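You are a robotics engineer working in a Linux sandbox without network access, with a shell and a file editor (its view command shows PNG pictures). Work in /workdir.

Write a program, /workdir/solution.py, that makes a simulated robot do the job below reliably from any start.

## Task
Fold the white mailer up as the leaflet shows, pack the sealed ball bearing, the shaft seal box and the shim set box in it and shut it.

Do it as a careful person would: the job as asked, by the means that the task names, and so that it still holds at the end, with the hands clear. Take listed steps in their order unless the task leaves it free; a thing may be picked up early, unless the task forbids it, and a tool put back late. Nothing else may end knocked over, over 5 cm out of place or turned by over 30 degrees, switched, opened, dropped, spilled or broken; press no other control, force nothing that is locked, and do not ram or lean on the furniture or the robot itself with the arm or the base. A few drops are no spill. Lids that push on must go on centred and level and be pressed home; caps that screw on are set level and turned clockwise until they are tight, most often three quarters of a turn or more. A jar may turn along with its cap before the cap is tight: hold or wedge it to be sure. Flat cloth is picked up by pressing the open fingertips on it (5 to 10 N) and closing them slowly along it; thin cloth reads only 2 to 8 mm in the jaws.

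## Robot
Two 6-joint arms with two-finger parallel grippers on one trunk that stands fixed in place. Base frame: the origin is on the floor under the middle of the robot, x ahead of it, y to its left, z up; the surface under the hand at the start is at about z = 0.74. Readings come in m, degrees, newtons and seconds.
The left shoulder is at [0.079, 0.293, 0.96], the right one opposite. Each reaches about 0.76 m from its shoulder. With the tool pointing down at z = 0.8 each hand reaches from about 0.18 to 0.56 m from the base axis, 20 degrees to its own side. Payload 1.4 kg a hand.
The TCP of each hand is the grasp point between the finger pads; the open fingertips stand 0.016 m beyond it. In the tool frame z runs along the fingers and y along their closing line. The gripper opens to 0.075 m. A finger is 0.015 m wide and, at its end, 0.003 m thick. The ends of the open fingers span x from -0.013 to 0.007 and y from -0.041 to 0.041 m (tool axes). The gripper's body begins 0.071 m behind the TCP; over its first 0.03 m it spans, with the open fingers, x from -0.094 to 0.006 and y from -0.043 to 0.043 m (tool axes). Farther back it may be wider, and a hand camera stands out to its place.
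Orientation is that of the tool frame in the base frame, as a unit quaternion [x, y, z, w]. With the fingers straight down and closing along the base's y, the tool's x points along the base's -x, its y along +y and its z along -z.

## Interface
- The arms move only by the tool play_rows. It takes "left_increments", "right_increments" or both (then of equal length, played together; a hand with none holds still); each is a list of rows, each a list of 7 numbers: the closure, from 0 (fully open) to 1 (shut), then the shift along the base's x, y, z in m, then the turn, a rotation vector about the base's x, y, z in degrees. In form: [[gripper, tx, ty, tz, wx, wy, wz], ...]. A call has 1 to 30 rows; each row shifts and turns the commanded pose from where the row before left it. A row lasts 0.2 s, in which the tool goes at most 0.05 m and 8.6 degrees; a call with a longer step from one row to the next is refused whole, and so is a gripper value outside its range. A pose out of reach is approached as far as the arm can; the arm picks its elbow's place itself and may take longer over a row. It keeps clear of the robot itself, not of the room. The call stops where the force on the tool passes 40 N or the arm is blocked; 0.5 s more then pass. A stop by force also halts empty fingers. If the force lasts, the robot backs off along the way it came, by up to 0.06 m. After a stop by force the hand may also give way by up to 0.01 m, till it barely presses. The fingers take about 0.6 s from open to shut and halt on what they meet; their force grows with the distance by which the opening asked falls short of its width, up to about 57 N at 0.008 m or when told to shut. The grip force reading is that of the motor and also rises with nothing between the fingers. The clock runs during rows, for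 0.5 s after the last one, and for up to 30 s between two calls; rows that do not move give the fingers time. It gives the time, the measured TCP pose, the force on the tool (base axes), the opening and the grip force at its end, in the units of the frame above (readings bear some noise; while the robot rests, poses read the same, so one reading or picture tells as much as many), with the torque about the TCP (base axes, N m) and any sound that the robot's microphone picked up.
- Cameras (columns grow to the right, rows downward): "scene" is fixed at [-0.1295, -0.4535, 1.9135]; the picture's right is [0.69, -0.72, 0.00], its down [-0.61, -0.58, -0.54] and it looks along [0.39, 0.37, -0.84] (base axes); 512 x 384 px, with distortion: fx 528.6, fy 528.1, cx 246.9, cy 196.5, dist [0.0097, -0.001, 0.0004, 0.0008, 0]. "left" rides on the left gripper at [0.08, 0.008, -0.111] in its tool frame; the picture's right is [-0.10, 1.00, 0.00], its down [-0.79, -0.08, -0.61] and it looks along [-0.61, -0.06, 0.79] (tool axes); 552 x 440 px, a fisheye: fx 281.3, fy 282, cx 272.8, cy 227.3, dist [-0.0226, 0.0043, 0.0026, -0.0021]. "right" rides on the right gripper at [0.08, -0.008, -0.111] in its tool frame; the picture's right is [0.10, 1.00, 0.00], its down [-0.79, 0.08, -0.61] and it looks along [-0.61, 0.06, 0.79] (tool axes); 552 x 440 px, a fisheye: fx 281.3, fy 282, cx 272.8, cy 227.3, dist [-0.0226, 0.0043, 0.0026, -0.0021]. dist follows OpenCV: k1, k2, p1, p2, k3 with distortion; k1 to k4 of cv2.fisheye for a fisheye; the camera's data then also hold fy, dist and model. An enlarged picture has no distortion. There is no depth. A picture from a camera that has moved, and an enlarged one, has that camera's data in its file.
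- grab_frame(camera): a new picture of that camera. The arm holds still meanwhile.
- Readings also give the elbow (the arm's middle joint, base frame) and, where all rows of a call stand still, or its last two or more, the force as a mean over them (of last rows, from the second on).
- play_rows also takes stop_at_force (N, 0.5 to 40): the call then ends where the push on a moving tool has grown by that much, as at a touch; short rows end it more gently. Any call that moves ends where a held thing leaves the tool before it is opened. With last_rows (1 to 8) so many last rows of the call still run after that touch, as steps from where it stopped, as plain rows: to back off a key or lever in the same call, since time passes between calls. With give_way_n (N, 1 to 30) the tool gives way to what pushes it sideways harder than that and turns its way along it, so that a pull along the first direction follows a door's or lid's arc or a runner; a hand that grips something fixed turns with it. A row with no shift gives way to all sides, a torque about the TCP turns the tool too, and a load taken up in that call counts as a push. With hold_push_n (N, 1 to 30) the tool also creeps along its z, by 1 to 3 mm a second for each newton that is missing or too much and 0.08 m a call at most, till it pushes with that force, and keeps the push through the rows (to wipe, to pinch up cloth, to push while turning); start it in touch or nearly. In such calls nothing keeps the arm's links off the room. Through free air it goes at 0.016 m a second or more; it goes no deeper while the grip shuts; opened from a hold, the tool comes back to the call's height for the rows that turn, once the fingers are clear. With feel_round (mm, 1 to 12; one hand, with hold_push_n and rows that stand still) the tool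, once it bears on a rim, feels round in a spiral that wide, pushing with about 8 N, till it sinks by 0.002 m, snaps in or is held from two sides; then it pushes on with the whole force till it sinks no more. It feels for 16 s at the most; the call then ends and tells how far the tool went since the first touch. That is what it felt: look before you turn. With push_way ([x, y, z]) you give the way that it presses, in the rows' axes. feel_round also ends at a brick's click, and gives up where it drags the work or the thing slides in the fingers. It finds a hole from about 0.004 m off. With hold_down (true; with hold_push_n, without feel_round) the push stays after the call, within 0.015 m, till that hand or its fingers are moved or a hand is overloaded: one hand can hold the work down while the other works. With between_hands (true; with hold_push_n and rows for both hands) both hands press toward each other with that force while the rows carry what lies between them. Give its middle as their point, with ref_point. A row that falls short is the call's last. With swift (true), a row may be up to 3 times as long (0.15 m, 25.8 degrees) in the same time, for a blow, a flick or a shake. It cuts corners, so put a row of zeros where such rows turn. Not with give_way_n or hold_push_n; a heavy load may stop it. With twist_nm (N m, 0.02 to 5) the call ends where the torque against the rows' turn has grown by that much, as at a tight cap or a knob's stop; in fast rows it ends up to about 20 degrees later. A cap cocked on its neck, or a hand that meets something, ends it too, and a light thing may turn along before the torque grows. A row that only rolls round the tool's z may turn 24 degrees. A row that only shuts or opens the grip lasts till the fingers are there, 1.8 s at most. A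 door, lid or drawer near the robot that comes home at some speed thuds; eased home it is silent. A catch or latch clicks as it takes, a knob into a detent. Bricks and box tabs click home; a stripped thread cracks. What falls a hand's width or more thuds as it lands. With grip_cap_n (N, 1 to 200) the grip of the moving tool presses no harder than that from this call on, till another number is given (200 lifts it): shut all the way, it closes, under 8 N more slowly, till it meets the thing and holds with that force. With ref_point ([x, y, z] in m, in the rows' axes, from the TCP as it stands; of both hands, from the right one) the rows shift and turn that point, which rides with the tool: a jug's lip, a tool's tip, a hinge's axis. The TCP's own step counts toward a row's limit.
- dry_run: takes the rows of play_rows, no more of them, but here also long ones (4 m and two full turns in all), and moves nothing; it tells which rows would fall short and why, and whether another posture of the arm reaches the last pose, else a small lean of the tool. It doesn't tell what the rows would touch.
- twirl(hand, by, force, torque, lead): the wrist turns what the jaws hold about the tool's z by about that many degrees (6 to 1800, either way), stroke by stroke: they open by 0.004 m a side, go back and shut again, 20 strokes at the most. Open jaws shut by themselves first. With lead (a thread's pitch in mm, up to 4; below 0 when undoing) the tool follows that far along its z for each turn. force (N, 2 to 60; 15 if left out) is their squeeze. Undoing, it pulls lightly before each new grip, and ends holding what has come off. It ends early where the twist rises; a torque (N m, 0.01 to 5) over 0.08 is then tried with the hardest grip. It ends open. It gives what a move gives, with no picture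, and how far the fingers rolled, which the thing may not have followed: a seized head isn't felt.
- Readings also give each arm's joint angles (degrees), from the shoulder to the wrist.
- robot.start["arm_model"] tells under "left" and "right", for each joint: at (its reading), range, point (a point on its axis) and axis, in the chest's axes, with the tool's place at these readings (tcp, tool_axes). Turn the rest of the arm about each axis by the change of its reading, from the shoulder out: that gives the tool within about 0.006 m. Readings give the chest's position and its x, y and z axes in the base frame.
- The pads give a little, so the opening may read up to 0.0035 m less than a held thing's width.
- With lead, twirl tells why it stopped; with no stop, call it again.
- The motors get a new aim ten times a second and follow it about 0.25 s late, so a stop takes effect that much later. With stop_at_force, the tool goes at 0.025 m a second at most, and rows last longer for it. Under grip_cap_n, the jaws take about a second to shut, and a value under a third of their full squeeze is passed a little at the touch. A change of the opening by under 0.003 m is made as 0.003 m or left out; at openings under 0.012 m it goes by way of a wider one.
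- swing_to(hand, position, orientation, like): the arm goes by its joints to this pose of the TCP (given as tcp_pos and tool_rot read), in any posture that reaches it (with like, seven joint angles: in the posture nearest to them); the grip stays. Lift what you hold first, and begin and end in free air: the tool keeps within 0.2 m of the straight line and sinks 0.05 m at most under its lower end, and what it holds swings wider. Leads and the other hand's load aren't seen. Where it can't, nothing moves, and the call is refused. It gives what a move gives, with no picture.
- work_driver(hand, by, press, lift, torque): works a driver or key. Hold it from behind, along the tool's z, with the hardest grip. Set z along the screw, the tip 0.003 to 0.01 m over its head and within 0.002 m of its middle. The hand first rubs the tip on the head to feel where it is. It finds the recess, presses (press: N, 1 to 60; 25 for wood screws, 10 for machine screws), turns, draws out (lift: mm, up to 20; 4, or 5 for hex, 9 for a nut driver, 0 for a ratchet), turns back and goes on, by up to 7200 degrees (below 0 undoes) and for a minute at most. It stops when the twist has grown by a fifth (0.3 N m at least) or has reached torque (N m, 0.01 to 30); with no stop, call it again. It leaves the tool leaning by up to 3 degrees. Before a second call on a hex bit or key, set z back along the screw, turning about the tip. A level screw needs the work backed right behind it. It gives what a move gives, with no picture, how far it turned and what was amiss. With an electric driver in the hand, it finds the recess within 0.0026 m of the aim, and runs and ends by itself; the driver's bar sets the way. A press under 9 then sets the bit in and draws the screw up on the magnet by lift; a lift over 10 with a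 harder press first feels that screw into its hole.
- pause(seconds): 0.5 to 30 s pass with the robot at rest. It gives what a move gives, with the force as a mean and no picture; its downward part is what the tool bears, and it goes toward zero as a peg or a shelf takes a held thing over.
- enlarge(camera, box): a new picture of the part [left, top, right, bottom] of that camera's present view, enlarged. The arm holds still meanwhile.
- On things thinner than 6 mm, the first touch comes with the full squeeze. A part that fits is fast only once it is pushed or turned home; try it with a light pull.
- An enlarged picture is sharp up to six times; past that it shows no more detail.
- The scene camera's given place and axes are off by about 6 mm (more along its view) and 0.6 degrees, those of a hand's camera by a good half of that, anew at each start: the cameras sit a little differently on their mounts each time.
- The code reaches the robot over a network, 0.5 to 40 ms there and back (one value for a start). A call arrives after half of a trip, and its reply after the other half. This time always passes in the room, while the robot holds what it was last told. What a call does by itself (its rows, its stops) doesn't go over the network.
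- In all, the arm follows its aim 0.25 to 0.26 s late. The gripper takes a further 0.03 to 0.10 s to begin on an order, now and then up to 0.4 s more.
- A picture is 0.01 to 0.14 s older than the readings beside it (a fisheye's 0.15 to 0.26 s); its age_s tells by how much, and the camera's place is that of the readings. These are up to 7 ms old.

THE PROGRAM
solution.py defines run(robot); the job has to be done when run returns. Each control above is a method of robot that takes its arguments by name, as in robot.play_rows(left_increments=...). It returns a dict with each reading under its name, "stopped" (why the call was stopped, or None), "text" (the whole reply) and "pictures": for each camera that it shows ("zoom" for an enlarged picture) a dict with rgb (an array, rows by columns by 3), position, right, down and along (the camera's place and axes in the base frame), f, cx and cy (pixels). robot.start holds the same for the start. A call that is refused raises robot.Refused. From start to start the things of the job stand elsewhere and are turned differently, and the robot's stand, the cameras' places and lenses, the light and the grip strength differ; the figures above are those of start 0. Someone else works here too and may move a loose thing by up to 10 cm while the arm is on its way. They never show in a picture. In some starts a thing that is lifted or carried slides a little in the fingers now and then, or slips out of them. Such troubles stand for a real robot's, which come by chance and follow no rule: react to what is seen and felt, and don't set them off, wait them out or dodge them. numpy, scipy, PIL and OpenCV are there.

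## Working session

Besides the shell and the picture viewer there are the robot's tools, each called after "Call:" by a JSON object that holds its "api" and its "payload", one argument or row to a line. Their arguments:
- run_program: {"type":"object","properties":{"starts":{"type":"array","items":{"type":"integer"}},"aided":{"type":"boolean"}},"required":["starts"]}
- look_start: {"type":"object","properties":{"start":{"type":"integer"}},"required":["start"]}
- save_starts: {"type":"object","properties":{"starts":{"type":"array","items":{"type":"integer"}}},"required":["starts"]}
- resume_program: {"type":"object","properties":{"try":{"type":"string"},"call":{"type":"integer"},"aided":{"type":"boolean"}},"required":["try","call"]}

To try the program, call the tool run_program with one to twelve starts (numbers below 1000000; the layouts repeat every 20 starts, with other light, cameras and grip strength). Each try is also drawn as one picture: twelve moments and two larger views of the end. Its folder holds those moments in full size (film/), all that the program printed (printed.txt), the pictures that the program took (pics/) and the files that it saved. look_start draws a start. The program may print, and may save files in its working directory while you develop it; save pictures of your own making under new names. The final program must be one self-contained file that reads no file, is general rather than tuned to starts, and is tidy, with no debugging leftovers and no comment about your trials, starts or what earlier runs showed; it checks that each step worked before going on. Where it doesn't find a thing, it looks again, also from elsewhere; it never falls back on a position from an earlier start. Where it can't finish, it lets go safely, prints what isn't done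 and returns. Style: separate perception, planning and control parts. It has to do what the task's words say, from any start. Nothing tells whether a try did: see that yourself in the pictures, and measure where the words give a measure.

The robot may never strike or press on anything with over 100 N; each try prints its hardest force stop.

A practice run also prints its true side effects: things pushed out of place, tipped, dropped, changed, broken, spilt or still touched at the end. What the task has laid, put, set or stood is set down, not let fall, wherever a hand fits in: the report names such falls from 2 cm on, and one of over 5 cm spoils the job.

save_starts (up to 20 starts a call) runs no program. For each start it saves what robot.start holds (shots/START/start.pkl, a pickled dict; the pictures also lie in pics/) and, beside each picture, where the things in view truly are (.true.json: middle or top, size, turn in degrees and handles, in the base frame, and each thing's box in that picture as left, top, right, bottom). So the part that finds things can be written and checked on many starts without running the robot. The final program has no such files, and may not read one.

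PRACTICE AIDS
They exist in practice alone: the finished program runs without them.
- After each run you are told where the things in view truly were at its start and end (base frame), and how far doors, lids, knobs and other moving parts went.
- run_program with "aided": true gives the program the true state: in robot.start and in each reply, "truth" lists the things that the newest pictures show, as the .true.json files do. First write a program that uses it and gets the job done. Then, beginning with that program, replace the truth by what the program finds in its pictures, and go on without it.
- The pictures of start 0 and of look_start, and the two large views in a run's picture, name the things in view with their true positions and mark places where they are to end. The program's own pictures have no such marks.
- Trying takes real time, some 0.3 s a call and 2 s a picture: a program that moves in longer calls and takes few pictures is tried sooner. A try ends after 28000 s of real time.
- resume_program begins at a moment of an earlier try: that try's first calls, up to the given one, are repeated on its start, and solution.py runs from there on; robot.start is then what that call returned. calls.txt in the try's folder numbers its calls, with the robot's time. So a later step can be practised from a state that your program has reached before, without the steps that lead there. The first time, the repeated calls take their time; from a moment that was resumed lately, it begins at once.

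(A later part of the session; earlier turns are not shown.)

```bash
cd /workdir && cat src/d_arms.py src/e_eyes.py lab.py exp.py stub.py build.sh
```

```text
# ======================================================================================
# Control
# ======================================================================================


class Trouble(Exception):
    """A step that did not work and cannot be mended."""


class Arm:
    """What one arm is asked to do, and the corrections that make it do so."""

    def __init__(self, hand, start):
        self.hand = hand
        self.chain = Chain(start["arm_model"][hand], np.array(start["chest position"]))
        self.errors = Errors(self.chain)
        self.gap = OPEN
        self.lost = False
        self.restart(start)

    def restart(self, reply):
        """Takes up the arm where it stands."""
        self.q = read_joints(reply, self.hand)
        self.command = read_pose(reply, self.hand)
        self.side = np.zeros(6)
        self.trim = np.zeros(6)
        self.load = NO_LOAD
        self.trail = []

    def rewind(self, command, q, load, gap):
        """Takes up the arm at a row that it could not quite reach."""
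        self.command, self.q, self.load, self.gap, self.lost = command, q, load, gap, True

    def true_pose(self, q):
        return self.errors.true_pose(q, self.chain.sag(q, self.load))

    def joints_for(self, goal, near, load=NO_LOAD):
        return self.errors.joints_for(goal, near, self.chain.sag(near, load))

    def give(self, load):
        """How far a load would move the free hand."""
        jac = self.chain.jacobian(self.q)[1]
        return jac[:3] @ (jac.T @ load * (1 / STIFFNESS + FLEX))

    def step_to(self, q, load):
        """The commands that bring the joints to q against their friction, with a load on the tool."""
        side = np.clip(self.side + (q - self.q) / np.radians(0.15), -1, 1)
        self.trim = self.trim * (1 - abs(side - self.side) / 3)
        self.q, self.load, self.side = q, load, side
        weight, work = self.chain.torques(q, load)
        aim = q + (FRICTION + GEAR_FRICTION * abs(weight - work)) * side - DROOP * weight + self.trim + work / STIFFNESS
        goal = self.chain.forward(np.clip(aim, self.chain.limits[:, 0] + 0.01, self.chain.limits[:, 1] - 0.01))
        distance, angle = apart(self.command, goal)
        count = int(max(distance / 0.048, angle / 8.4)) + 1
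        start, rows = self.command, []
        for i in range(count):
            aim = blend(start, goal, (i + 1) / count)
            turn = np.degrees(log_rot(aim[:3, :3] @ self.command[:3, :3].T))
            rows.append([np.clip(1 - self.gap / OPEN, 0, 1), *(aim[:3, 3] - self.command[:3, 3]), *turn])
            self.command = aim
            self.trail.append((aim, q, load, self.gap))
        return rows

    def rows_for(self, ways):
        rows = []
        for way in ways:
            start, q, gap, load = self.true_pose(self.q), self.q, self.gap, self.load
            goal = start if way.pose is None else way.pose
            new_gap = gap if way.gap is None else way.gap
            new_load = load if way.load is None else way.load
            distance, angle = apart(start, goal)
            count = int(np.ceil(max(distance / (way.step * MM), angle / 6.5, way.rows, 1) - 0.05))
            if way.free:
                end = self.joints_for(goal, self.seed_for(goal))[0]
                count = max(count, int(np.ceil(abs(end - q).max() / np.radians(6.5))))
            for i in range(1, count + 1):
                t = i / count
                self.gap = gap + (new_gap - gap) * t
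                share = load + (new_load - load) * t
                if way.free:
                    self.trim = self.trim * (1 - t)
                    joints = q + (end - q) * t
                else:
                    joints = self.joints_for(blend(start, goal, t), self.q, share)[0]
                rows += self.step_to(joints, share)
        return rows

    def retrace(self, trail):
        """The rows that take up the rest of a path that was cut short."""
        rows = []
        for _, q, load, self.gap in trail:
            rows += self.step_to(q, load)
        return rows

    def strain(self, goal):
        """How ill a pose suits the arm: out of reach, near a joint's end, or with the camera at the robot's plank."""
        q, miss = self.joints_for(goal, self.seed_for(goal))
        room = np.degrees(np.minimum(q - self.chain.limits[:, 0], self.chain.limits[:, 1] - q))
        plank = apply(goal, [[0.096, 0, -0.124], [-0.094, 0, -0.088]])[:, 0].min() < 0.18
        stretch = np.maximum(0, 1 - room[2] / 35)
        return miss / MM + np.maximum(0, 1 - room / 15).sum() + stretch + abs(q[5]) / 10 + 10 * plank

    def seed_for(self, goal):
        """The posture from which the goal is reached best."""
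        seeds = [np.r_[self.chain.home[:5], roll] for roll in np.radians([-80, 0, 80])]
        return min((self.chain.solve(goal, seed) for seed in seeds), key=lambda found: round(found[1], 4))[0]


class Arms:
    """Moves both arms along paths of true poses."""

    def __init__(self, robot):
        self.robot = robot
        self.reply = robot.start
        self.clicks = 0
        self.arm = {hand: Arm(hand, robot.start) for hand in HANDS}

    def where(self, hand):
        return self.arm[hand].true_pose(read_joints(self.reply, hand))

    def aim(self, hand):
        return self.arm[hand].true_pose(self.arm[hand].q)

    def opening(self, hand):
        return self.reply[hand + "_gripper_width"] / MM

    def squeeze(self, hand):
        return self.reply[hand + "_grasp_force"]

    def move(self, paths, **options):
        """Plays a list of ways for each hand, both at once."""
        return self.play({hand: self.arm[hand].rows_for(ways) for hand, ways in paths.items()}, **options)

    def play(self, rows, carrying=False, **options):
        """Plays rows, and tells whether all of them ran.

        It goes on after a row that falls a little short, and, unless a part is carried, after card has left the jaws."""
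        count = max(len(part) for part in rows.values())
        trails = {hand: self.arm[hand].trail[-len(part):] for hand, part in rows.items()}
        for hand, part in rows.items():
            self.arm[hand].trail = []
            part += [[part[-1][0], 0, 0, 0, 0, 0, 0]] * (count - len(part))
        for first in range(0, count, 30):
            chunk = {hand + "_increments": [[float(x) for x in row] for row in part[first:first + 30]]
                     for hand, part in rows.items()}
            self.reply = self.robot.play_rows(**chunk, **options)
            self.clicks += str(self.reply.get("heard")).count("click")
            short = re.search(r"out of reach.*?row (\d+)(?:.*?short by ([\d.]+) m)?", self.reply["text"])
            if self.reply["stopped"]:
                row = re.search(r"row (\d+)", self.reply["text"])
                done = min(first + (int(row[1]) if row else 30), count - 1)
                for arm in self.arm.values():
                    arm.restart(self.reply)
                    arm.lost = True
                go_on = not carrying and "left the tool" in self.reply["stopped"]
            elif short:
                done = first + int(short[1])
                for hand, trail in trails.items():
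                    self.arm[hand].rewind(*trail[min(done, len(trail)) - 1])
                go_on = float(short[2] or 1) < 0.01
            else:
                continue
            if not go_on or done == count:
                return go_on
            return self.play({hand: self.arm[hand].retrace(trail[min(done, len(trail) - 1):]) for hand, trail in trails.items()},
                             carrying=carrying, **options)
        return True

    def follow(self, hand, ways, chunk=3, hold=0):
        """Plays a path against creases in short calls, and holds its end for some seconds.

        While the hand lags, the planned load is scaled up and the aim runs ahead; far behind, the path waits."""
        effort, lead, ahead = 1.0, 0.0, Z
        places = [apply(p, np.array(TIP) * MM) for p in [self.aim(hand)] + [way.pose for way in ways]]
        legs = []
        for way, step in zip(ways, np.diff(places, axis=0)):
            ahead = unit(step) if np.linalg.norm(step) > 0.5 * MM else ahead
            legs.append((way, ahead))
        parts = [legs[i:i + chunk] for i in range(0, len(legs), chunk)]
        for part in parts + [[(ways[-1]._replace(rows=7), ahead)]] * round(hold / 2):
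            for _ in range(4):
                aims = [way._replace(pose=pose(place=lead * MM * ahead) @ way.pose, load=way.load * effort) for way, ahead in part]
                if not self.move({hand: aims}):
                    return False
                way, ahead = part[-1]
                lag = apply(way.pose - self.where(hand), np.array(TIP) * MM) @ ahead / MM
                swing = 0.3 * self.arm[hand].give(way.load) @ ahead / MM
                gain = 0.6 * lag / (swing ** 2 + 3 ** 2)
                effort = np.clip(effort + gain * 0.3 * swing, 0.5, 2.2)
                lead = np.clip(lead + gain * 3 ** 2, -10, 12)
                part = [(way._replace(rows=2), ahead)]
                if lag < 9:
                    break
            else:
                return False
        return True

    def track(self, hand, ways, axes):
        """Plays a path whose loads are guesses: along some axes they are corrected by what the fingertips miss."""
        arm, more = self.arm[hand], np.zeros(6)
        for first in range(0, len(ways), 2):
            self.move({hand: [way._replace(load=way.load + more) for way in ways[first:first + 2]]})
            miss = apply(self.aim(hand) - self.where(hand), np.array(TIP) * MM)
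            give = np.column_stack([arm.give(load) for load in np.eye(6)[axes]])
            more[axes] = np.clip(more[axes] + 0.6 * np.linalg.solve(give[axes], miss[axes]), -7, 7)

    def resume(self, hand):
        """Makes the command of a free hand known again after a call was cut short."""
        arm = self.arm[hand]
        if not arm.lost:
            return
        standing = self.reply
        try:
            self.reply = self.robot.swing_to(hand=hand, position=standing[hand + "_tcp_pos"],
                                             orientation=standing[hand + "_tool_rot"], like=standing[hand + "_joint angles"])
        except self.robot.Refused:
            return
        arm.restart(standing)
        arm.lost = False

    def settle(self, *hands, within=1.5):
        """Trims the joints of free hands till they stand where they are meant to."""
        for _ in range(3):
            rows = {}
            for hand in hands:
                arm = self.arm[hand]
                if np.linalg.norm(apply(self.where(hand) - self.aim(hand), np.array(TIP) * MM)) < within * MM:
                    continue
                miss = arm.q - read_joints(self.reply, hand)
                off = abs(miss) >= np.radians(0.17)
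                pulling = np.sign(miss) * arm.side > 0.99
                arm.trim = arm.trim + np.where(off, miss * np.where(pulling, 0.9, 0.3), 0)
                arm.side = np.where(off, np.sign(miss), arm.side)
                rows[hand] = arm.step_to(arm.q, arm.load) + arm.step_to(arm.q, arm.load)
            if not rows:
                return
            self.play(rows)

    def wait(self, seconds):
        self.reply = self.robot.pause(seconds=seconds)


class Eyes:
    """What is known of the mailer, the parts and the table, kept up to date with the hand cameras."""

    def __init__(self, arms):
        self.arms = arms
        self.white = {}
        self.frame = None
        self.angles = {name: 0.0 for name in PANELS if name != "floor"}
        self.parts = {}
        self.packed = set()
        self.table = None
        self.views = []

    def shoot(self, hand):
        picture = self.arms.robot.grab_frame(camera=hand)["pictures"][hand]
        arm, q = self.arms.arm[hand], read_joints(self.arms.reply, hand)
        self.white.setdefault(hand, white_of(picture))
        return Shot(hand, q, arm.chain.sag(q), View(picture, inverse(arm.chain.forward(q)) @ camera_pose(picture), self.white[hand]))

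    def view(self, shot):
        """A picture, placed where the camera truly was."""
        errors = self.arms.arm[shot.hand].errors
        return shot.lens.placed(errors.true_pose(shot.q, shot.sag) @ shot.lens.place @ errors.camera)

    def sight_blank(self, shot):
        """Where a camera sees the flat blank, in its own frame, or None."""
        view = self.view(shot)
        best = max((fit([view], frame, {}, {}, (0.01, 0.01), (20, 4), (30, 20, 14, 9, 5, 3, 2))
                    for frame in (find_blank(view), self.frame) if frame is not None), key=lambda found: found.matched)
        if best.matched < 90 or best.spread[3:6].max() > 2.5:
            return None
        blank = inverse(best.views[0].place) @ best.frame
        if self.frame is None:
            self.frame = view.place @ blank
        return blank

    def learn(self, sightings):
        """Corrects both arms by pictures with the blank in them, maps the table, and tells whether the pictures agree."""
        seen = [(shot, blank) for shot, blank in sightings if blank is not None]
        if any(sum(shot.hand == hand for shot, _ in seen) < 5 for hand in HANDS):
            return False
        errors, self.frame, scatter = calibrate({hand: arm.chain for hand, arm in self.arms.arm.items()}, seen, self.frame)
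        if scatter > 2:
            return False
        for hand in HANDS:
            self.arms.arm[hand].errors = errors[hand]
        views = [self.view(shot) for shot, _ in sightings]
        self.table = bare_table(views) | under_blank(self.frame, 8)
        for part in PARTS:
            if self.sight(part, views):
                self.table |= under_part(part, self.parts[part], 12)
        return True

    def look(self, expect):
        """Updates the mailer and the parts from new pictures, and tells whether they showed the mailer.

        expect holds the angles that the last step should have left."""
        views = [self.view(self.shoot(hand)) for hand in HANDS]
        found = read_mailer(views, self.frame, self.angles, expect)
        frame = self.frame
        for _ in range(3):
            if merit(found) < 0.25:
                frame = find_mailer(views, frame, {**self.angles, **expect})
                found = max(found, read_mailer(views, frame, self.angles, expect), key=merit)
        if merit(found) < 0.2 or found.matched < 120 or found.spread[:2].max() > 2.5:
            return False
        self.frame, self.angles, self.views = found.frame, found.angles, found.views
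        for part in PARTS:
            if part not in self.packed:
                self.sight(part, views)
        return True

    def sight(self, part, views):
        """Notes where a part lies if a picture shows all of it, and tells whether one does."""
        place, score = max((find_part(view, part) for view in views), key=lambda found: found[1])
        if score > 0.72:
            self.parts[part] = place
        return score > 0.72

    def others(self, part):
        """The plots of the table on which the other parts lie."""
        plots = np.zeros(GROUND.shape[:2], bool)
        for other, place in self.parts.items():
            if other != part:
                plots |= under_part(other, place, 0)
        return plots

    def askew(self, part):
        """How far a part sits from the middle of the jaws that carry it."""
        foot = apply(self.arms.where(part.hand), np.array(TIP) * MM) - GRIP_HEIGHT * MM * Z
        place, score = find_part(self.view(self.shoot(part.hand)), part, foot[2])
        return np.clip(place[:3, 3] - foot, -12 * MM, 12 * MM) if score > 0.72 else 0 * Z

    def in_box(self, part):
        """Whether the hand that stands over the mailer sees its part inside."""
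        place, score = find_part(self.view(self.shoot(part.hand)), part, TABLE + CARD * MM)
        return score > 0.4 and (abs(apply(inverse(self.frame), place[:3, 3])[:2]) < (50 * MM, 80 * MM)).all()
"""dev harness: loads src/ parts, adds truth-based eyes, logging, checkpoints"""
import sys,glob,pickle,os,time,copy,inspect
sys.path.insert(0,'/workdir')
for _f in sorted(glob.glob('/workdir/src/[a-z]_*.py')): exec(compile(open(_f).read(),_f,'exec'),globals())
import dev
np.set_printoptions(precision=0,suppress=True,linewidth=170,floatmode='fixed')
AB=lambda n:''.join(w[0] for w in n.split()).upper()
class Tap:
    """wraps the robot: counts calls, logs notes and pictures"""
    def __init__(s,robot,out=None):
        s.robot=robot; s.Refused=robot.Refused; s.start=dict(robot.start); s.n=0; s.log=[]; s.truth={}; s.sim=bool(robot.start.get('sim')); s.tag=''; s.last=s.start; s.probe=None
        s.f=out or (sys.stdout if s.sim else open('log.txt','w')); s.resumed=s.start['time']>1 and not s.sim; s.seen={}; s.looks=[]
        s.upd(s.start)
    def p(s,*a): print(*a,file=s.f,flush=True)
    def upd(s,r):
        for t in r.get('truth') or []:
            n=t['name'].replace('white mailer ','').replace('tuck flap','tuck'); s.truth[n]=t
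    def __getattr__(s,name):
        if name.startswith('__'): raise AttributeError(name)
        def call(**k):
            r=getattr(s.robot,name)(**k); s.n+=1; s.upd(r); lite={a:b for a,b in r.items() if a not in('pictures','truth')}
            if name in('grab_frame','enlarge'): s.log.append(('pic',k['camera'],dict(list(r['pictures'].values())[0]),r.get('truth'),s.last,s.tag))
            elif name!='dry_run':
                s.last=lite; s.log.append(('move',lite,name,s.tag,k,s.probe() if s.probe else None))
                note=[x for x in r['text'].split('\n') if x and not x.startswith(('left_','right_','chest','time')) and 'allow a turn' not in x and 'stops so far' not in x]
                if note or r['stopped']: s.p('  NOTE',s.n,str(note)[:200],[(a,b) for a,b in r.items() if not a.startswith(('left','right','chest','time','text','stopped','pictures','truth'))])
            return r
        return call
    def angles(s,before=None):
        if 'white mailer' not in s.truth: return ''
        t=s.truth['white mailer']; now={AB(n):round(x['now']) for n,x in sorted(s.truth.items()) if 'now' in x}
        now['box']=f"{t['centre'][0]*1e3:.0f},{t['centre'][1]*1e3:.0f},{t['centre'][2]*1e3-741:.0f},y{(t['yaw']+270)%360-180:.0f},t{t['tilt']:.0f}"
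        for n in ('sealed ball bearing','shaft seal box','shim set box'):
            if n in s.truth:
                p=apply(inverse(dev.box_frame(s.truth)),s.truth[n]['centre'])/MM
                if abs(p[0])<70 and abs(p[1])<100: now[n.split()[1]]=f"{p[0]:.0f},{p[1]:.0f},{p[2]:.0f}"
        old=before if before is not None else {}
        ch={k:v for k,v in now.items() if (v!=old.get(k) if isinstance(v,str) else abs(v-old.get(k,0))>1.5)}; old.update(ch)
        return ' '.join(f'{k}={v}' for k,v in ch.items())
    def save(s):
        if s.sim:
            ims=[]
            for l in s.log:
                if l[0]=='pic' and l[2]['rgb'] is not None: im=l[2]['rgb'].copy(); cv2.putText(im,l[5],(4,16),0,.5,(255,255,0),1); ims.append(im)
            if ims: dev.montage(ims[::max(1,-(-len(ims)//12))][-12:],4,'/workdir/tmp/a.png',.85)
        else: pickle.dump((s.start,s.log),open('log.pkl','wb')); pickle.dump(s.looks,open('looks.pkl','wb'))
_jf=Arm.joints_for; WORST={}
def _jf2(s,*a):
    q,m=_jf(s,*a)
    if m>1.5e-3 and m>WORST.get(s.hand,(0,))[0]: WORST[s.hand]=(round(float(m),3),np.degrees(q).round().astype(int).tolist())
    return q,m
Arm.joints_for=_jf2
LASTFIT=[None]; _merit=merit
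def merit(found):
    LASTFIT[0]=found; return _merit(found)
class Lab:
    """runs the steps of the Job with per-call logging and checkpoints"""
    def __init__(s,robot,out=None):
        s.tap=Tap(robot,out); s.arms=Arms(s.tap); s.done=[]; s.shown={}; s.watch=None
        s.no=int(os.getcwd().split('start')[-1].split('_')[0])
        s.eyes=Eyes(s.arms); s.job=Job(s.arms,s.eyes)
        if s.tap.resumed:
            c=pickle.load(open(s.nearest(s.tap.start),'rb')); s.restore(c); s.tap.upd(s.tap.start)
        s.tap.probe=lambda:{h:{k:copy.deepcopy(v) for k,v in s.arms.arm[h].__dict__.items() if k not in('chain','trail','errors')} for h in HANDS}
        play=s.arms.play; look=s.eyes.look; sight=s.eyes.sight; learn=s.eyes.learn
        def logged(rows,**k):
            ok=play(rows,**k); st=inspect.stack(0); fr=[f for f in st if f.filename.endswith(('_job.py','exp.py','solution.py'))]
            if not any(f.function=='settle' for f in st[:3]): s.see(f'{fr[0].function}:{fr[0].lineno}'+''.join(f" x{f.frame.f_locals['effort']:.1f}{f.frame.f_locals['lead']:+.0f}" for f in st if f.function=='follow') if fr else '',list(rows),[f.function for f in fr])
            return ok
        def looked(*a,**k):
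            t=time.process_time(); before=(s.eyes.frame,dict(s.eyes.angles),a,k); ok=look(*a,**k); f=LASTFIT[0]; T=s.tap.truth
            s.tap.looks.append((s.tap.n,before,[v.place for v in f.views],{h:s.arms.arm[h].errors for h in HANDS},dict(s.eyes.white)))
            d=inverse(dev.box_frame(T))@f.frame if 'white mailer' in T else np.eye(4)
            s.tap.p(f'  LOOK[{s.tap.n}] {ok} m{f.matched} q{merit(f):.2f} at {f.frame[0,3]*1e3:.0f},{f.frame[1,3]*1e3:.0f},y{heading(f.frame):.0f} off {d[0,3]*1e3:.0f},{d[1,3]*1e3:.0f},y{heading(d):.1f}',' '.join(f"{AB(n)}={x:.0f}/{T.get(n,{}).get('now',0):.0f}" for n,x in f.angles.items() if (T and abs(x-T.get(n,{}).get('now',0))>3) or (a and n in a[0])),f'{time.process_time()-t:.1f}s')
            return ok
        def sighted(part,views):
            ok=sight(part,views); caller=inspect.stack(0)[1].function
            if caller!='look':
                P,sc=max((find_part(v,part) for v in views),key=lambda f:f[1]); t=s.tap.truth.get(part.name)
                s.tap.p(f'  SIGHT[{s.tap.n}] {caller} {part.colour} {sc:.2f}',*([P[:2,3]/MM,round(heading(P))] if P is not None else []),*(['truth',np.array(t['centre'])/MM,t['yaw']] if t else []))
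            return ok
        def learned(sightings):
            ok=learn(sightings); f=s.eyes.frame
            s.tap.p(f'  LEARN[{s.tap.n}] {ok}',''.join('.x'[b is None] for _,b in sightings),*([f[:2,3]/MM,round(heading(f))] if f is not None else []),s.tap.angles(s.shown)); return ok
        askew=s.eyes.askew; in_box=s.eyes.in_box; G=globals(); fp=G['find_part']; last=[None]
        def found(*a): last[0]=fp(*a); return last[0]
        G['find_part']=found
        def askewed(part):
            d=askew(part); s.tap.p(f'  ASKEW[{s.tap.n}] {part.colour} {last[0][1]:.2f}',s.eyes.frame[:3,:3].T@d/MM); return d
        def boxed(part):
            ok=in_box(part); P=last[0][0]; s.tap.p(f'  INBOX[{s.tap.n}] {part.colour} {ok} {last[0][1]:.2f}',P is not None and apply(inverse(s.eyes.frame),P[:3,3])/MM,s.tap.angles(s.shown)); return ok
        s.eyes.askew=askewed; s.eyes.in_box=boxed
        s.arms.play=logged; s.eyes.look=looked; s.eyes.sight=sighted; s.eyes.learn=learned
    def key(s,r): return '%.1f_%d'%(r['time'],abs(round(1e3*(r['left_tcp_pos'][0]+3*r['right_tcp_pos'][1]))))
    def nearest(s,r):
        t,k=map(float,s.key(r).split('_')); far=lambda f:(lambda a:abs(float(a[1])-t)*10+abs(float(a[2])-k))(os.path.basename(f)[:-4].split('_'))
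        return min(glob.glob(f'/workdir/ck/{s.no}_*_*.pkl'),key=lambda f:(round(far(f)/3),-os.path.getmtime(f)))
    def state(s): return dict(arms={h:{k:v for k,v in s.arms.arm[h].__dict__.items() if k!='chain'} for h in HANDS},done=list(s.done),truth=s.tap.truth,n=s.tap.n,reply=s.tap.last,clicks=s.arms.clicks,eyes={k:v for k,v in s.eyes.__dict__.items() if k not in('arms','look','sight','learn','askew','in_box','last','views')})
    def restore(s,c):
        for h in HANDS: s.arms.arm[h].__dict__.update(c['arms'][h])
        s.done=c['done']; s.tap.truth=c['truth']; s.tap.n=s.tap.start['n0']=c['n']; s.arms.reply=c['reply']; s.eyes.__dict__.update(c['eyes'])
    def see(s,tag,hands,fns):
        s.tap.tag=tag; a=s.arms; t=lambda P:apply(inverse(s.eyes.frame)@P,np.array(TIP)*MM)/MM; fn=fns[0] if fns else ''; moving=fn in('travel','let_go','hold','survey')
        if s.eyes.frame is None or (any(f in('survey','inspect','let_go','park') for f in fns[:2]) and not WORST): return
        if s.watch and not moving: s.tap.grab_frame(camera={'other':OTHER[hands[0]],'own':hands[0]}.get(s.watch,s.watch))
        i=lambda v:','.join(f'{x:.0f}' for x in v+.001)
        s.tap.p(f"[{s.tap.n}] {tag if not moving else fn} "+' '.join(f"{h[0]}({i(t(a.where(h)))}) e({i(t(a.where(h))-t(a.aim(h)))}) w{a.opening(h):.{int(fn in('stroke','turn_down'))}f}"+(f' g{a.squeeze(h):.0f}' if fn=='stroke' else '') for h in hands)+' '+s.tap.angles(s.shown)+(f' REACH {WORST}' if WORST else ''))
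        WORST.clear()
    def stage(s,name,fn):
        if name in s.done: return
        s.tap.p('--',name); fn(); s.done.append(name); s.tap.tag=name+' end'; os.makedirs('/workdir/ck',exist_ok=True)
        s.arms.wait(.5); pickle.dump(s.state(),open(f"/workdir/ck/{s.no}_{s.key(s.arms.reply)}.pkl",'wb'))
        s.tap.p(f'== {name}: call {s.tap.n} t={s.arms.reply["time"]:.0f}',s.tap.angles())
from lab import *
import traceback
UPTO=None; WATCH={}
def run(robot):
    L=Lab(robot)
    td=L.job.turn_down; count=[0]
    def once(hand,sink,home):
        count[0]+=hand=={41:'left',42:'right',47:'left'}.get(L.no)
        if count[0]!=1: return td(hand,sink,home)
        count[0]+=1; L.job.stroke=lambda *a:False; ok=td(hand,sink,home[:-3]); del L.job.stroke; return ok
    L.job.turn_down=once
    try:
        if L.tap.resumed:
            for h in HANDS: L.arms.arm[h].lost=True; L.arms.resume(h)
        for n,f in L.job.steps():
            L.watch=WATCH.get(n); L.stage(n,f)
            if n==UPTO: return
        L.job.withdraw(); L.arms.wait(20); L.tap.grab_frame(camera='scene'); L.tap.p('== END',L.tap.angles())
    except (Trouble,robot.Refused) as e: L.tap.p('== TROUBLE',e); print('TROUBLE',e)
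    except Exception: L.tap.p('== ERROR',traceback.format_exc()); print('ERROR')
    finally: L.tap.save()
import sys; sys.path.insert(0,'/workdir'); from exp import run
#!/bin/sh
# builds the single file from src/
cd /workdir && cat src/[a-z]_*.py > "${1:-solution.py}" && python3 -m py_compile "${1:-solution.py}" && wc -l "${1:-solution.py}"
```

```bash
cd /workdir && cat tmp/f.sh; for s in 41 45 43; do echo "#### $s"; awk '/== draw the tray near/{f=1} f' runs/060_start$s/log.txt | cut -c1-150; done
```

```text
sed -e 's/ b|i_[a-z ]*:[0-9]*//g' -e 's/ \(ball\|seal\|set\)=[-0-9,]*//g' | cut -c1-${1:-200}
#### 41
== draw the tray near: call 477 t=926 BW=89 FW=90 LBE=90 LFE=90 LIW=90 LLW=86 LOW=90 LWT=90 L=-58 RBE=90 RFE=90 RIW=91 RLW=74 ROW=90 RWT=88 box=360,-8
-- fold the tuck
[478] travel l(-46,83,76) e(-1,1,-1) w0 r(188,-15,146) e(1,-0,8) w75 
[482] hold l(-48,82,66) e(-3,-0,-0) w0 set=-4,-56,12
[483] twist_tuck:408 r(41,-15,193) e(-19,-0,-7) w75 LIW=88 L=-7 set=-5,-56,12
[484] pinch:73 r(80,-19,195) e(-12,1,-2) w2 LWT=92 L=-10 T=14 set=-4,-56,11
[486] twist_tuck:410 r(7,-16,179) e(-4,4,-4) w2 L=20 T=57 box=361,-7,0,y-3,t0 ball=-2,51,13 seal=-3,-11,12 set=-4,-57,11
[487] twist_tuck:411 r(14,-16,235) e(1,4,5) w40 L=-5 T=55 box=360,-7,1,y-3,t0 ball=-1,50,13 set=-4,-57,12
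  LOOK[491] True m270 q0.38 at 357,-4,y-2 off -3,2,y0.5 L=-5/-7 T=54/55 RLW=104/74 1.1s
== fold the tuck: call 492 t=963 BW=90 FW=90 LBE=90 LFE=90 LIW=87 LLW=86 LOW=90 LWT=92 L=-7 RBE=90 RFE=90 RIW=91 RLW=74 ROW=90 RWT=88 T=55 box=360,-7,
-- fold the lid shut
[493] travel l(-46,82,78) e(-1,-0,-0) w0 r(49,46,170) e(-2,1,-2) w74 L=-7 box=360,-7,0,y-3,t0 set=-5,-57,11
[495] hold l(-50,82,66) e(-5,-0,-0) w0 set=-5,-57,12
[496] shut:424 r(25,49,180) e(4,4,4) w74 L=-1
[497] shut:424 r(9,48,181) e(0,3,2) w74 L=9
[498] shut:424 r(-7,47,177) e(-2,2,-1) w74 L=18
[499] shut:424 r(-13,46,176) e(4,1,1) w75 L=21 box=360,-7,1,y-3,t0
[500] shut:424 r(-15,48,190) e(-12,3,19) w50 LIW=86 LWT=94 L=24 T=61 box=359,-7,1,y-4,t0 set=-4,-57,12 REACH {'right': (0.01, [35, 55, 42, 88, 47, -44
[501] shut:424 r(-17,47,188) e(-15,2,23) w50 T=65
[502] shut:424 r(-18,47,185) e(-17,2,26) w50 T=77
[503] shut:424 r(-15,46,182) e(-16,1,27) w46 BW=88 L=26 T=83
[504] shut:424 r(26,47,188) e(22,2,38) w42 BW=86 L=9 T=87
[505] shut:424 r(92,50,163) e(84,5,17) w40 BW=90 L=-34 T=135
[506] shut:424 r(1,20,103) e(-11,-25,-40) w34 L=-27 RWT=94 T=121 box=359,-7,0,y-4,t0 set=-4,-57,11
[507] shut:424 r(1,24,106) e(-11,-21,-37) w34 T=119
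[508] shut:424 r(-17,37,130) e(-20,-8,-6) w34 L=-12 T=82
[509] shut:424 r(-21,37,118) e(-16,-8,-10) w34 L=-6 T=80 set=-4,-57,12
[510] shut:424 r(-12,46,123) e(1,1,3) w34 
[512] shut:426 l(-13,148,194) e(2,-2,4) w75 set=-4,-57,11
[513] shut:427 r(-35,28,89) e(-17,-17,-22) w34 
[514] shut:427 r(-35,36,89) e(-11,-9,-12) w34 
[515] shut:427 r(-34,42,86) e(-7,-4,-5) w34 
[516] shut:427 r(-35,45,76) e(-5,-0,-4) w34 
[517] shut:427 r(-32,49,89) e(5,3,5) w44 
[518] shut:427 r(-54,45,82) e(-1,-0,-1) w75 
[519] shut:427 r(-58,43,76) e(-4,-2,-2) w75 
[520] shut:427 r(-61,42,70) e(-6,-3,-1) w75 
[521] shut:428 r(-95,-1,29) e(-40,-46,-41) w75 RIW=86
  LOOK[526] True m293 q0.44 at 356,-4,y-3 off -3,3,y1.0 L=87/-6 T=74/72 LWT=90/95 LIW=90/85 RWT=90/94 RIW=90/86 RLW=89/74 1.3s
== fold the lid shut: call 527 t=1018 BW=89 FW=90 LBE=90 LFE=90 LIW=85 LLW=86 LOW=90 LWT=95 L=-6 RBE=90 RFE=90 RIW=86 RLW=74 ROW=90 RWT=94 T=72 box=35
[528] withdraw:100 l(-14,150,193) e(-0,1,0) w75 r(-13,-151,192) e(-1,-0,-0) w75 T=72
[529] travel l(-54,347,220) e(0,0,-0) w75 r(-17,-343,220) e(1,-0,0) w75 
== END BW=89 FW=90 LBE=90 LFE=90 LIW=85 LLW=86 LOW=90 LWT=95 L=-6 RBE=90 RFE=90 RIW=86 RLW=74 ROW=90 RWT=94 T=72 box=359,-7,0,y-4,t0 ball=-1,50,13 sea
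#### 45
== draw the tray near: call 429 t=844 BW=89 FW=90 LBE=90 LFE=90 LIW=89 LLW=86 LOW=90 LWT=90 L=-60 RBE=90 RFE=90 RIW=89 RLW=75 ROW=90 RWT=90 box=366,-9
-- fold the tuck
[430] travel l(-48,83,77) e(-3,1,-1) w0 r(190,-14,130) e(-1,1,-2) w75 
[434] hold l(-46,82,66) e(-1,-0,0) w0 set=-4,-49,12
[435] twist_tuck:408 r(42,-15,196) e(-18,0,-4) w75 L=-8 box=365,-9,0,y-3,t0 ball=-1,50,13 seal=-1,-3,12
[436] pinch:73 r(80,-19,195) e(-11,1,-2) w2 LWT=92 L=-11 T=15 box=365,-8,0,y-3,t0 ball=-1,49,13 seal=-1,-4,12 set=-3,-50,11
[438] twist_tuck:410 r(10,-17,183) e(-1,3,0) w2 L=16 T=61 box=366,-8,0,y-3,t0 ball=-2,49,13 seal=-2,-4,12 set=-4,-50,11
[439] twist_tuck:411 r(17,-14,237) e(3,6,8) w40 LIW=87 L=-9 T=57 box=365,-9,0,y-3,t0 ball=-1,50,13 seal=-1,-3,12 set=-4,-49,12
  LOOK[443] True m234 q0.33 at 359,-4,y-3 off -6,5,y0.1 L=-7/-9 T=57/57 RLW=104/75 1.1s
== fold the tuck: call 444 t=882 BW=90 FW=90 LBE=90 LFE=90 LIW=87 LLW=86 LOW=90 LWT=92 L=-9 RBE=90 RFE=90 RIW=89 RLW=75 ROW=90 RWT=90 T=57 box=365,-9,
-- fold the lid shut
[445] travel l(-45,84,78) e(-0,1,-0) w0 r(53,48,170) e(-1,3,-1) w75 set=-4,-49,11
[448] hold l(-48,82,67) e(-3,-0,1) w0 set=-4,-49,12
[449] shut:424 r(27,48,183) e(3,3,7) w75 L=-2
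[450] shut:424 r(9,46,183) e(-1,1,4) w75 L=8
[451] shut:424 r(-3,45,174) e(1,-0,-3) w75 LWT=94 L=16
[452] shut:424 r(-13,45,174) e(3,-0,-1) w75 L=21
[453] shut:424 r(-14,49,189) e(-11,4,19) w48 L=24 T=54 box=365,-9,1,y-4,t0 ball=-2,50,13 seal=-2,-3,12 set=-5,-49,12 REACH {'right': (0.002, [36, 54, 
[454] shut:424 r(-15,48,187) e(-13,3,23) w48 T=57
[455] shut:424 r(-16,47,184) e(-16,2,26) w47 T=64
[456] shut:424 r(-13,47,182) e(-15,2,29) w47 BW=86 L=27
[457] shut:424 r(16,48,186) e(10,3,37) w43 L=14 T=81
[458] shut:424 r(93,49,149) e(83,4,5) w38 BW=91 L=-45 T=142
[459] shut:424 r(14,22,110) e(2,-23,-33) w34 BW=89 L=-31 T=131
[460] shut:424 r(-14,26,111) e(-22,-19,-28) w34 L=-19 RWT=95 T=91
[461] shut:424 r(-17,35,117) e(-16,-11,-16) w34 L=-11 T=80
[462] shut:424 r(-17,40,117) e(-8,-5,-7) w34 L=-6
[463] shut:424 r(-13,45,120) e(0,-0,1) w34 
[465] shut:426 l(-14,148,192) e(1,-2,2) w75 LIW=85
[466] shut:427 r(-36,25,85) e(-18,-20,-26) w34 set=-5,-49,11
[467] shut:427 r(-32,36,89) e(-9,-9,-12) w34 
[468] shut:427 r(-32,41,85) e(-5,-4,-6) w34 
[469] shut:427 r(-30,44,79) e(-1,-1,-2) w34 
[470] shut:427 r(-31,50,88) e(6,4,4) w43 
[471] shut:427 r(-54,44,81) e(-1,-1,-2) w74 
[472] shut:427 r(-58,44,74) e(-3,-1,-4) w74 
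[473] shut:427 r(-60,44,69) e(-4,-1,-1) w74 
[474] shut:428 r(-97,-2,29) e(-42,-47,-41) w75 RIW=84 box=364,-9,1,y-4,t0 ball=-1,49,13 seal=-1,-3,12 set=-4,-49,12
  LOOK[479] True m274 q0.41 at 357,-5,y-3 off -7,4,y0.6 L=86/-6 T=74/73 LWT=90/94 LIW=90/85 RWT=90/95 RIW=90/84 RLW=89/72 1.4s
== fold the lid shut: call 480 t=936 BW=89 FW=90 LBE=90 LFE=90 LIW=85 LLW=86 LOW=90 LWT=94 L=-6 RBE=90 RFE=90 RIW=84 RLW=72 ROW=90 RWT=95 T=73 box=364
[481] withdraw:100 l(-16,151,189) e(-1,-0,-0) w75 r(-8,-145,191) e(1,2,-0) w74 RLW=72 T=73 seal=-2,-3,12 set=-4,-49,11
[482] travel l(-58,347,221) e(0,-0,1) w75 r(-15,-342,219) e(3,-0,-1) w74 
== END BW=89 FW=90 LBE=90 LFE=90 LIW=85 LLW=86 LOW=90 LWT=94 L=-6 RBE=90 RFE=90 RIW=84 RLW=72 ROW=90 RWT=95 T=73 box=364,-9,1,y-4,t0 ball=-1,49,13 sea
#### 43
== draw the tray near: call 457 t=901 BW=89 FW=89 LBE=90 LFE=90 LIW=90 LLW=86 LOW=90 LWT=89 L=-61 RBE=90 RFE=90 RIW=90 RLW=86 ROW=90 RWT=89 box=364,-1
-- fold the tuck
[458] travel l(-44,83,78) e(1,0,0) w0 r(194,-16,139) e(3,-1,8) w75 
[462] hold l(-48,82,66) e(-3,-0,1) w0 set=-4,-56,12
[463] twist_tuck:408 r(56,-14,212) e(-4,1,13) w75 BW=91 L=-11 set=-4,-56,11
[464] pinch:73 r(84,-18,197) e(-7,2,-0) w3 LIW=89 T=16
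[466] twist_tuck:410 r(9,-16,183) e(-2,4,0) w3 L=16 T=61
[467] twist_tuck:411 r(16,-15,237) e(3,5,8) w40 LWT=92 L=-9 T=56 box=362,-2,0,y-3,t0 ball=-4,49,13 seal=-7,-9,12 set=-4,-55,11
  LOOK[471] True m284 q0.37 at 357,-7,y-4 off -5,-5,y-1.2 L=-8/-9 T=56/56 1.1s
== fold the tuck: call 472 t=939 BW=90 FW=89 LBE=90 LFE=90 LIW=88 LLW=86 LOW=90 LWT=91 L=-9 RBE=90 RFE=90 RIW=90 RLW=86 ROW=90 RWT=89 T=56 box=362,-2,
-- fold the lid shut
[473] travel l(-45,83,78) e(-0,1,1) w0 r(54,48,170) e(-1,3,-1) w74 
[477] hold l(-47,83,67) e(-2,0,1) w0 set=-4,-55,12
[478] shut:424 r(34,48,181) e(7,3,6) w74 L=-5
[479] shut:424 r(16,47,181) e(2,2,3) w74 L=5
[480] shut:424 r(-1,46,179) e(-2,0,1) w74 L=15
[481] shut:424 r(-13,45,175) e(-3,-0,-1) w74 L=22
[482] shut:424 r(1,48,174) e(3,3,-3) w52 L=25
[483] shut:424 r(-10,40,164) e(-7,-5,-3) w49 L=30 T=60
[484] shut:424 r(-9,40,157) e(-7,-6,-4) w49 T=74 set=-4,-55,11
[485] shut:424 r(-4,39,150) e(-5,-7,-5) w49 T=91
[486] shut:424 r(1,39,146) e(-3,-6,-5) w43 T=107
[487] shut:424 r(7,37,143) e(-1,-9,-4) w39 T=116
[488] shut:424 r(10,37,141) e(-2,-8,-1) w35 BW=89 T=125
[489] shut:424 r(10,37,140) e(-2,-8,-2) w35 
[490] shut:424 r(-2,39,130) e(-5,-6,-7) w35 L=39 T=130
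[491] shut:424 r(-8,39,122) e(-3,-6,-6) w35 LLW=88 L=45 RLW=88 set=-4,-55,12
  NOTE 492 ['stopped in row 2 (right hand): the held thing left the tool; the commanded pose is now the measured one'] []
[493] shut:424 r(-15,38,117) e(-3,-7,-3) w35 L=49 T=128 set=-4,-55,11
[493] shut:424 r(-15,38,117) e(-3,-7,-3) w35 
[495] shut:426 l(-15,151,189) e(0,1,-1) w75 L=44 T=126 box=368,1,0,y-5,t0 ball=-5,49,13 seal=-7,-10,12 set=-4,-56,11
[496] shut:427 r(-24,43,104) e(-6,-2,-7) w35 BW=91 L=61 T=119 box=367,0,0,y-5,t0 set=-4,-57,11
[497] shut:427 r(-29,42,94) e(-5,-3,-8) w36 L=67
[498] shut:427 r(-33,41,85) e(-6,-4,-6) w35 L=72 T=115
  NOTE 499 ['stopped in row 1 (right hand): the held thing left the tool; the commanded pose is now the measured one'] []
[500] shut:427 r(-36,41,74) e(-6,-4,-6) w35 L=78 T=112
[500] shut:427 r(-36,41,74) e(-6,-4,-6) w35 
[501] shut:427 r(-33,43,83) e(4,-2,-1) w44 L=75 T=100 box=370,2,0,y-5,t0 ball=-5,48,13 seal=-7,-11,12 set=-5,-57,11
[502] shut:427 r(-44,44,83) e(10,-1,0) w75 seal=-8,-11,12 set=-6,-57,11
[503] shut:427 r(-48,44,77) e(7,-1,-1) w75 L=83 T=96 box=369,2,0,y-5,t0 ball=-4,48,13 seal=-7,-11,12 set=-5,-57,11
[504] shut:427 r(-50,45,70) e(5,-0,0) w75 L=87 T=92
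[505] shut:428 r(-51,46,66) e(4,1,-4) w75 L=91 T=89
  LOOK[512] True m413 q0.64 at 364,-5,y-6 off -5,-7,y-1.0 L=86/91 T=76/89 1.4s
== fold the lid shut: call 513 t=997 BW=91 FW=89 LBE=90 LFE=90 LIW=88 LLW=89 LOW=90 LWT=91 L=91 RBE=90 RFE=90 RIW=90 RLW=89 ROW=90 RWT=89 T=89 box=369
[514] withdraw:100 l(-26,148,189) e(-0,1,0) w75 r(-15,-152,191) e(-0,0,-0) w75 
[515] travel l(-80,344,221) e(-0,1,1) w75 r(-7,-342,219) e(1,1,-1) w75 
== END BW=91 FW=89 LBE=90 LFE=90 LIW=88 LLW=89 LOW=90 LWT=91 L=91 RBE=90 RFE=90 RIW=90 RLW=89 ROW=90 RWT=89 T=89 box=369,2,0,y-5,t0 ball=-4,48,13 seal
```

```bash
cd /workdir && for s in 41 45 43; do echo "#### $s"; awk '/== pack the sealed/{f=1} /== draw the tray/{f=0} f' runs/060_start$s/log.txt | sh tmp/f.sh 140; done; grep -h "LOOK" runs/0{55,57,60}_start*/log.txt | grep -o "[LR]LW=[-0-9]*/[-0-9]*" | awk -F'[=/]' '$3>55{print}' | sort | uniq -c | sort -k2 | awk '{printf "%s(%s) ",$2,$1}'
```

```text
#### 41
== pack the sealed ball bearing: call 428 t=809 BW=89 FW=89 LBE=90 LFE=90 LIW=90 LOW=90 LWT=90 L=-64 RBE=90 RFE=90 RIW=91 RLW=39 ROW=90 RWT=
-- fold the left wing
[430] travel l(104,157,80) e(1,1,1) w36 
[432] twist_wing:396 l(118,108,87) e(-0,1,1) w36 
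[433] pinch:73 l(114,106,95) e(-0,1,-1) w2 LLW=20 L=-66 box=381,-4,0,y-2,t0
[434] twist_wing:398 l(117,62,104) e(6,-10,2) w2 LLW=134 L=-64 box=391,-9,0,y-1,t0
[436] twist_wing:400 l(75,101,147) e(2,1,1) w26 LLW=75 L=-62 box=377,9,0,y-1,t0
  LOOK[439] True m329 q0.35 at 374,13,y-0 off -3,4,y0.6 L=-63/-62 LLW=75/75 1.3s
[441] travel r(70,109,154) e(-0,3,10) w35 
[445] twist_wing:396 r(108,91,110) e(1,-2,2) w35 
[446] pinch:73 r(107,89,107) e(0,0,-3) w2 LLW=84 box=378,10,0,y0,t0
[447] twist_wing:398 r(112,65,97) e(1,-5,-5) w2 BW=90 LLW=146 L=-64 box=379,4,0,y-1,t0
[449] twist_wing:400 r(70,95,147) e(1,3,0) w26 LLW=86 box=384,17,0,y0,t0
  LOOK[452] True m280 q0.35 at 381,21,y1 off -3,4,y0.8 L=-64/-63 LLW=87/86 1.4s
== fold the left wing: call 453 t=875 BW=90 FW=89 LBE=90 LFE=90 LIW=90 LLW=86 LOW=90 LWT=90 L=-63 RBE=90 RFE=90 RIW=91 RLW=39 ROW=90 RWT=88 
-- fold the right wing
[455] travel r(82,-143,122) e(0,-1,-1) w35 
[457] twist_wing:396 r(110,-102,104) e(-1,1,1) w35 
[458] pinch:73 r(112,-102,104) e(2,0,1) w2 box=385,18,0,y0,t0
[459] twist_wing:398 r(114,-65,106) e(5,9,3) w2 L=-61 RLW=133 box=389,22,1,y1,t0 REACH {'right': (0.005, [47, 76, 27, 85, 155, 51])}
[461] twist_wing:400 r(73,-99,147) e(2,1,1) w26 L=-57 RLW=76 box=376,3,0,y1,t0
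  LOOK[464] True m316 q0.39 at 372,5,y1 off -4,2,y0.1 L=-58/-57 RLW=104/74 1.5s
== fold the right wing: call 465 t=905 BW=89 FW=89 LBE=90 LFE=90 LIW=90 LLW=86 LOW=90 LWT=90 L=-57 RBE=90 RFE=90 RIW=91 RLW=74 ROW=90 RWT=88
-- draw the tray near
[467] travel r(-64,-33,80) e(-2,2,-0) w30 RLW=74
[469] tow:229 r(-64,-37,41) e(-3,-2,-1) w30 
[470] pinch:73 r(-62,-35,41) e(-1,-0,-1) w2 FW=90 box=375,2,0,y0,t0
[471] tow:231 r(-76,-39,41) e(5,1,-1) w2 box=364,-5,0,y-2,t0
[473] drop_card:69 r(-61,-48,85) e(0,3,1) w30 box=360,-8,0,y-3,t0
  LOOK[476] True m291 q0.37 at 358,-5,y-3 off -2,3,y0.4 RLW=104/74 0.4s
#### 45
== pack the sealed ball bearing: call 380 t=727 BW=89 FW=89 LBE=90 LFE=90 LIW=89 LOW=90 LWT=90 L=-63 RBE=90 RFE=90 RIW=89 RLW=38 ROW=90 RWT=
-- fold the left wing
[382] travel l(104,158,82) e(1,1,1) w36 
[386] twist_wing:396 l(116,104,90) e(-1,-3,2) w36 
[387] pinch:73 l(114,104,95) e(1,-1,-2) w2 LLW=19 L=-65 box=384,-2,0,y-2,t0
[388] twist_wing:398 l(115,64,103) e(5,-8,-1) w2 LLW=134 L=-62 box=390,-11,0,y-2,t0
[390] twist_wing:400 l(74,99,147) e(3,-1,2) w26 LLW=75 box=379,6,0,y-2,t0
  LOOK[393] True m362 q0.37 at 372,11,y-1 off -7,5,y0.9 L=-63/-62 LLW=75/75 1.3s
[395] travel r(68,109,143) e(-3,2,-1) w36 
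[397] twist_wing:396 r(107,92,107) e(-0,-2,-1) w36 
[398] pinch:73 r(106,89,104) e(-1,1,-6) w2 LLW=84 box=380,7,0,y-1,t0
[399] twist_wing:398 r(107,67,94) e(-4,-3,-7) w2 LLW=146 L=-64 box=379,-2,0,y-2,t0
[401] twist_wing:400 r(70,95,146) e(0,2,-1) w26 LLW=86 box=388,14,0,y0,t0
  LOOK[404] True m337 q0.39 at 381,18,y-0 off -7,4,y-0.2 L=-63/-63 LLW=87/86 1.4s
== fold the left wing: call 405 t=792 BW=89 FW=89 LBE=90 LFE=90 LIW=89 LLW=86 LOW=90 LWT=90 L=-63 RBE=90 RFE=90 RIW=89 RLW=38 ROW=90 RWT=90 
-- fold the right wing
[407] travel r(81,-141,122) e(-0,2,-0) w36 
[409] twist_wing:396 r(108,-102,102) e(-2,1,-1) w36 
[410] pinch:73 r(111,-102,103) e(1,1,1) w2
[411] twist_wing:398 r(127,-57,114) e(11,13,12) w2 L=-62 RLW=134 box=400,19,1,y1,t0 REACH {'right': (0.009, [47, 76, 27, 84, 156, 55])}
[413] twist_wing:400 r(73,-98,149) e(3,2,3) w26 FW=90 L=-60 RLW=75 box=381,3,0,y0,t0
  LOOK[416] True m322 q0.37 at 374,7,y-0 off -7,4,y-0.2 L=-61/-60 RLW=104/75 1.4s
== fold the right wing: call 417 t=822 BW=89 FW=90 LBE=90 LFE=90 LIW=89 LLW=86 LOW=90 LWT=90 L=-60 RBE=90 RFE=90 RIW=89 RLW=75 ROW=90 RWT=90
-- draw the tray near
[419] travel r(-64,-32,80) e(-2,3,-0) w30 
[421] tow:229 r(-65,-37,40) e(-4,-2,-2) w30 
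[422] pinch:73 r(-63,-35,40) e(-2,0,-2) w2 box=380,3,0,y-1,t0
[423] tow:231 r(-78,-42,41) e(4,2,-1) w2 box=367,-7,0,y-3,t0
[425] drop_card:69 r(-61,-48,84) e(-0,2,1) w30 box=366,-9,0,y-3,t0
  LOOK[428] True m308 q0.40 at 360,-5,y-3 off -6,3,y0.3 RLW=104/75 0.4s
#### 43
== pack the sealed ball bearing: call 392 t=747 BW=89 FW=89 LBE=90 LFE=90 LIW=90 LOW=90 LWT=89 L=-60 RBE=90 RFE=90 RIW=90 RLW=41 ROW=90 RWT=
-- fold the left wing
[394] travel l(103,158,83) e(1,1,1) w36 
[398] twist_wing:396 l(117,106,91) e(1,-1,1) w36 
[399] pinch:73 l(111,104,97) e(-0,-2,-2) w2 LLW=20 box=385,6,0,y-1,t0
[400] twist_wing:398 l(114,64,106) e(6,-8,1) w2 LLW=134 box=394,-1,0,y0,t0
[402] twist_wing:400 l(70,100,146) e(2,-1,0) w26 LLW=75 box=381,16,0,y0,t0
  LOOK[405] True m328 q0.36 at 376,11,y-1 off -5,-5,y-1.1 L=-61/-60 LLW=75/75 1.2s
[407] travel r(65,108,139) e(-3,1,-5) w36 
[411] twist_wing:396 r(105,93,113) e(0,-1,3) w36 
[412] pinch:73 r(104,91,109) e(-0,2,-2) w2 LLW=84 box=383,18,0,y1,t0
[413] twist_wing:398 r(110,67,98) e(1,-3,-5) w2 LLW=146 box=386,13,0,y0,t0
[415] twist_wing:400 r(67,92,144) e(1,-1,-3) w26 LLW=86 L=-59 box=391,24,0,y1,t0
  LOOK[418] True m310 q0.35 at 386,18,y0 off -5,-6,y-1.0 L=-59/-59 LLW=86/86 1.4s
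== fold the left wing: call 419 t=814 BW=90 FW=89 LBE=90 LFE=90 LIW=90 LLW=86 LOW=90 LWT=89 L=-59 RBE=90 RFE=90 RIW=90 RLW=41 ROW=90 RWT=89 
-- fold the right wing
[421] travel r(76,-140,126) e(0,0,0) w36 
[422] twist_wing:396 r(106,-102,106) e(-1,-0,-1) w36 
[423] pinch:73 r(109,-102,108) e(2,0,2) w2
[424] twist_wing:398 r(118,-59,115) e(11,13,8) w2 RLW=135 box=394,27,0,y1,t0
[426] twist_wing:400 r(68,-100,148) e(4,1,2) w26 RLW=75 box=383,14,0,y1,t0
  LOOK[429] True m325 q0.33 at 378,8,y0 off -5,-6,y-0.8 L=-61/-59 RLW=74/75 1.3s
[431] travel l(64,-110,145) e(-3,-2,1) w36 
[435] twist_wing:396 l(105,-90,109) e(-0,4,-2) w36 
[436] pinch:73 l(106,-90,110) e(1,-1,-1) w2 RLW=84 box=384,13,0,y0,t0
[437] twist_wing:398 l(111,-66,100) e(1,4,-4) w2 L=-61 RLW=146 box=384,21,1,y1,t0
[439] twist_wing:400 l(66,-95,147) e(0,-2,1) w26 FW=90 RLW=86 box=388,8,0,y0,t0
  LOOK[442] True m334 q0.38 at 383,2,y-1 off -5,-6,y-1.1 L=-61/-61 RLW=86/86 1.3s
== fold the right wing: call 443 t=877 BW=89 FW=90 LBE=90 LFE=90 LIW=90 LLW=86 LOW=90 LWT=89 L=-61 RBE=90 RFE=90 RIW=90 RLW=86 ROW=90 RWT=89
-- draw the tray near
[445] travel r(-62,-33,80) e(-1,2,0) w30 
[449] tow:229 r(-63,-37,41) e(-1,-2,-1) w30 
[450] pinch:73 r(-61,-36,41) e(0,-1,-1) w3 
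[451] tow:231 r(-83,-41,42) e(8,-1,0) w2 box=370,0,0,y-2,t0
[453] drop_card:69 r(-59,-49,86) e(1,1,1) w30 box=364,-1,0,y-3,t0
  LOOK[456] True m328 q0.37 at 359,-8,y-3 off -5,-7,y-0.5  0.4s
LLW=75/75(16) LLW=75/76(3) LLW=76/76(1) LLW=86/86(11) LLW=87/86(6) LLW=87/87(3) RLW=104/74(3) RLW=104/75(3) RLW=73/75(1) RLW=74/74(4) RLW=74/75(4) RLW=75/75(6) RLW=75/76(1) RLW=76/76(2) RLW=85/85(1) RLW=86/86(14) RLW=86/87(1) RLW=87/86(1) RLW=88/86(1) RLW=89/72(1) RLW=89/74(1) 
```

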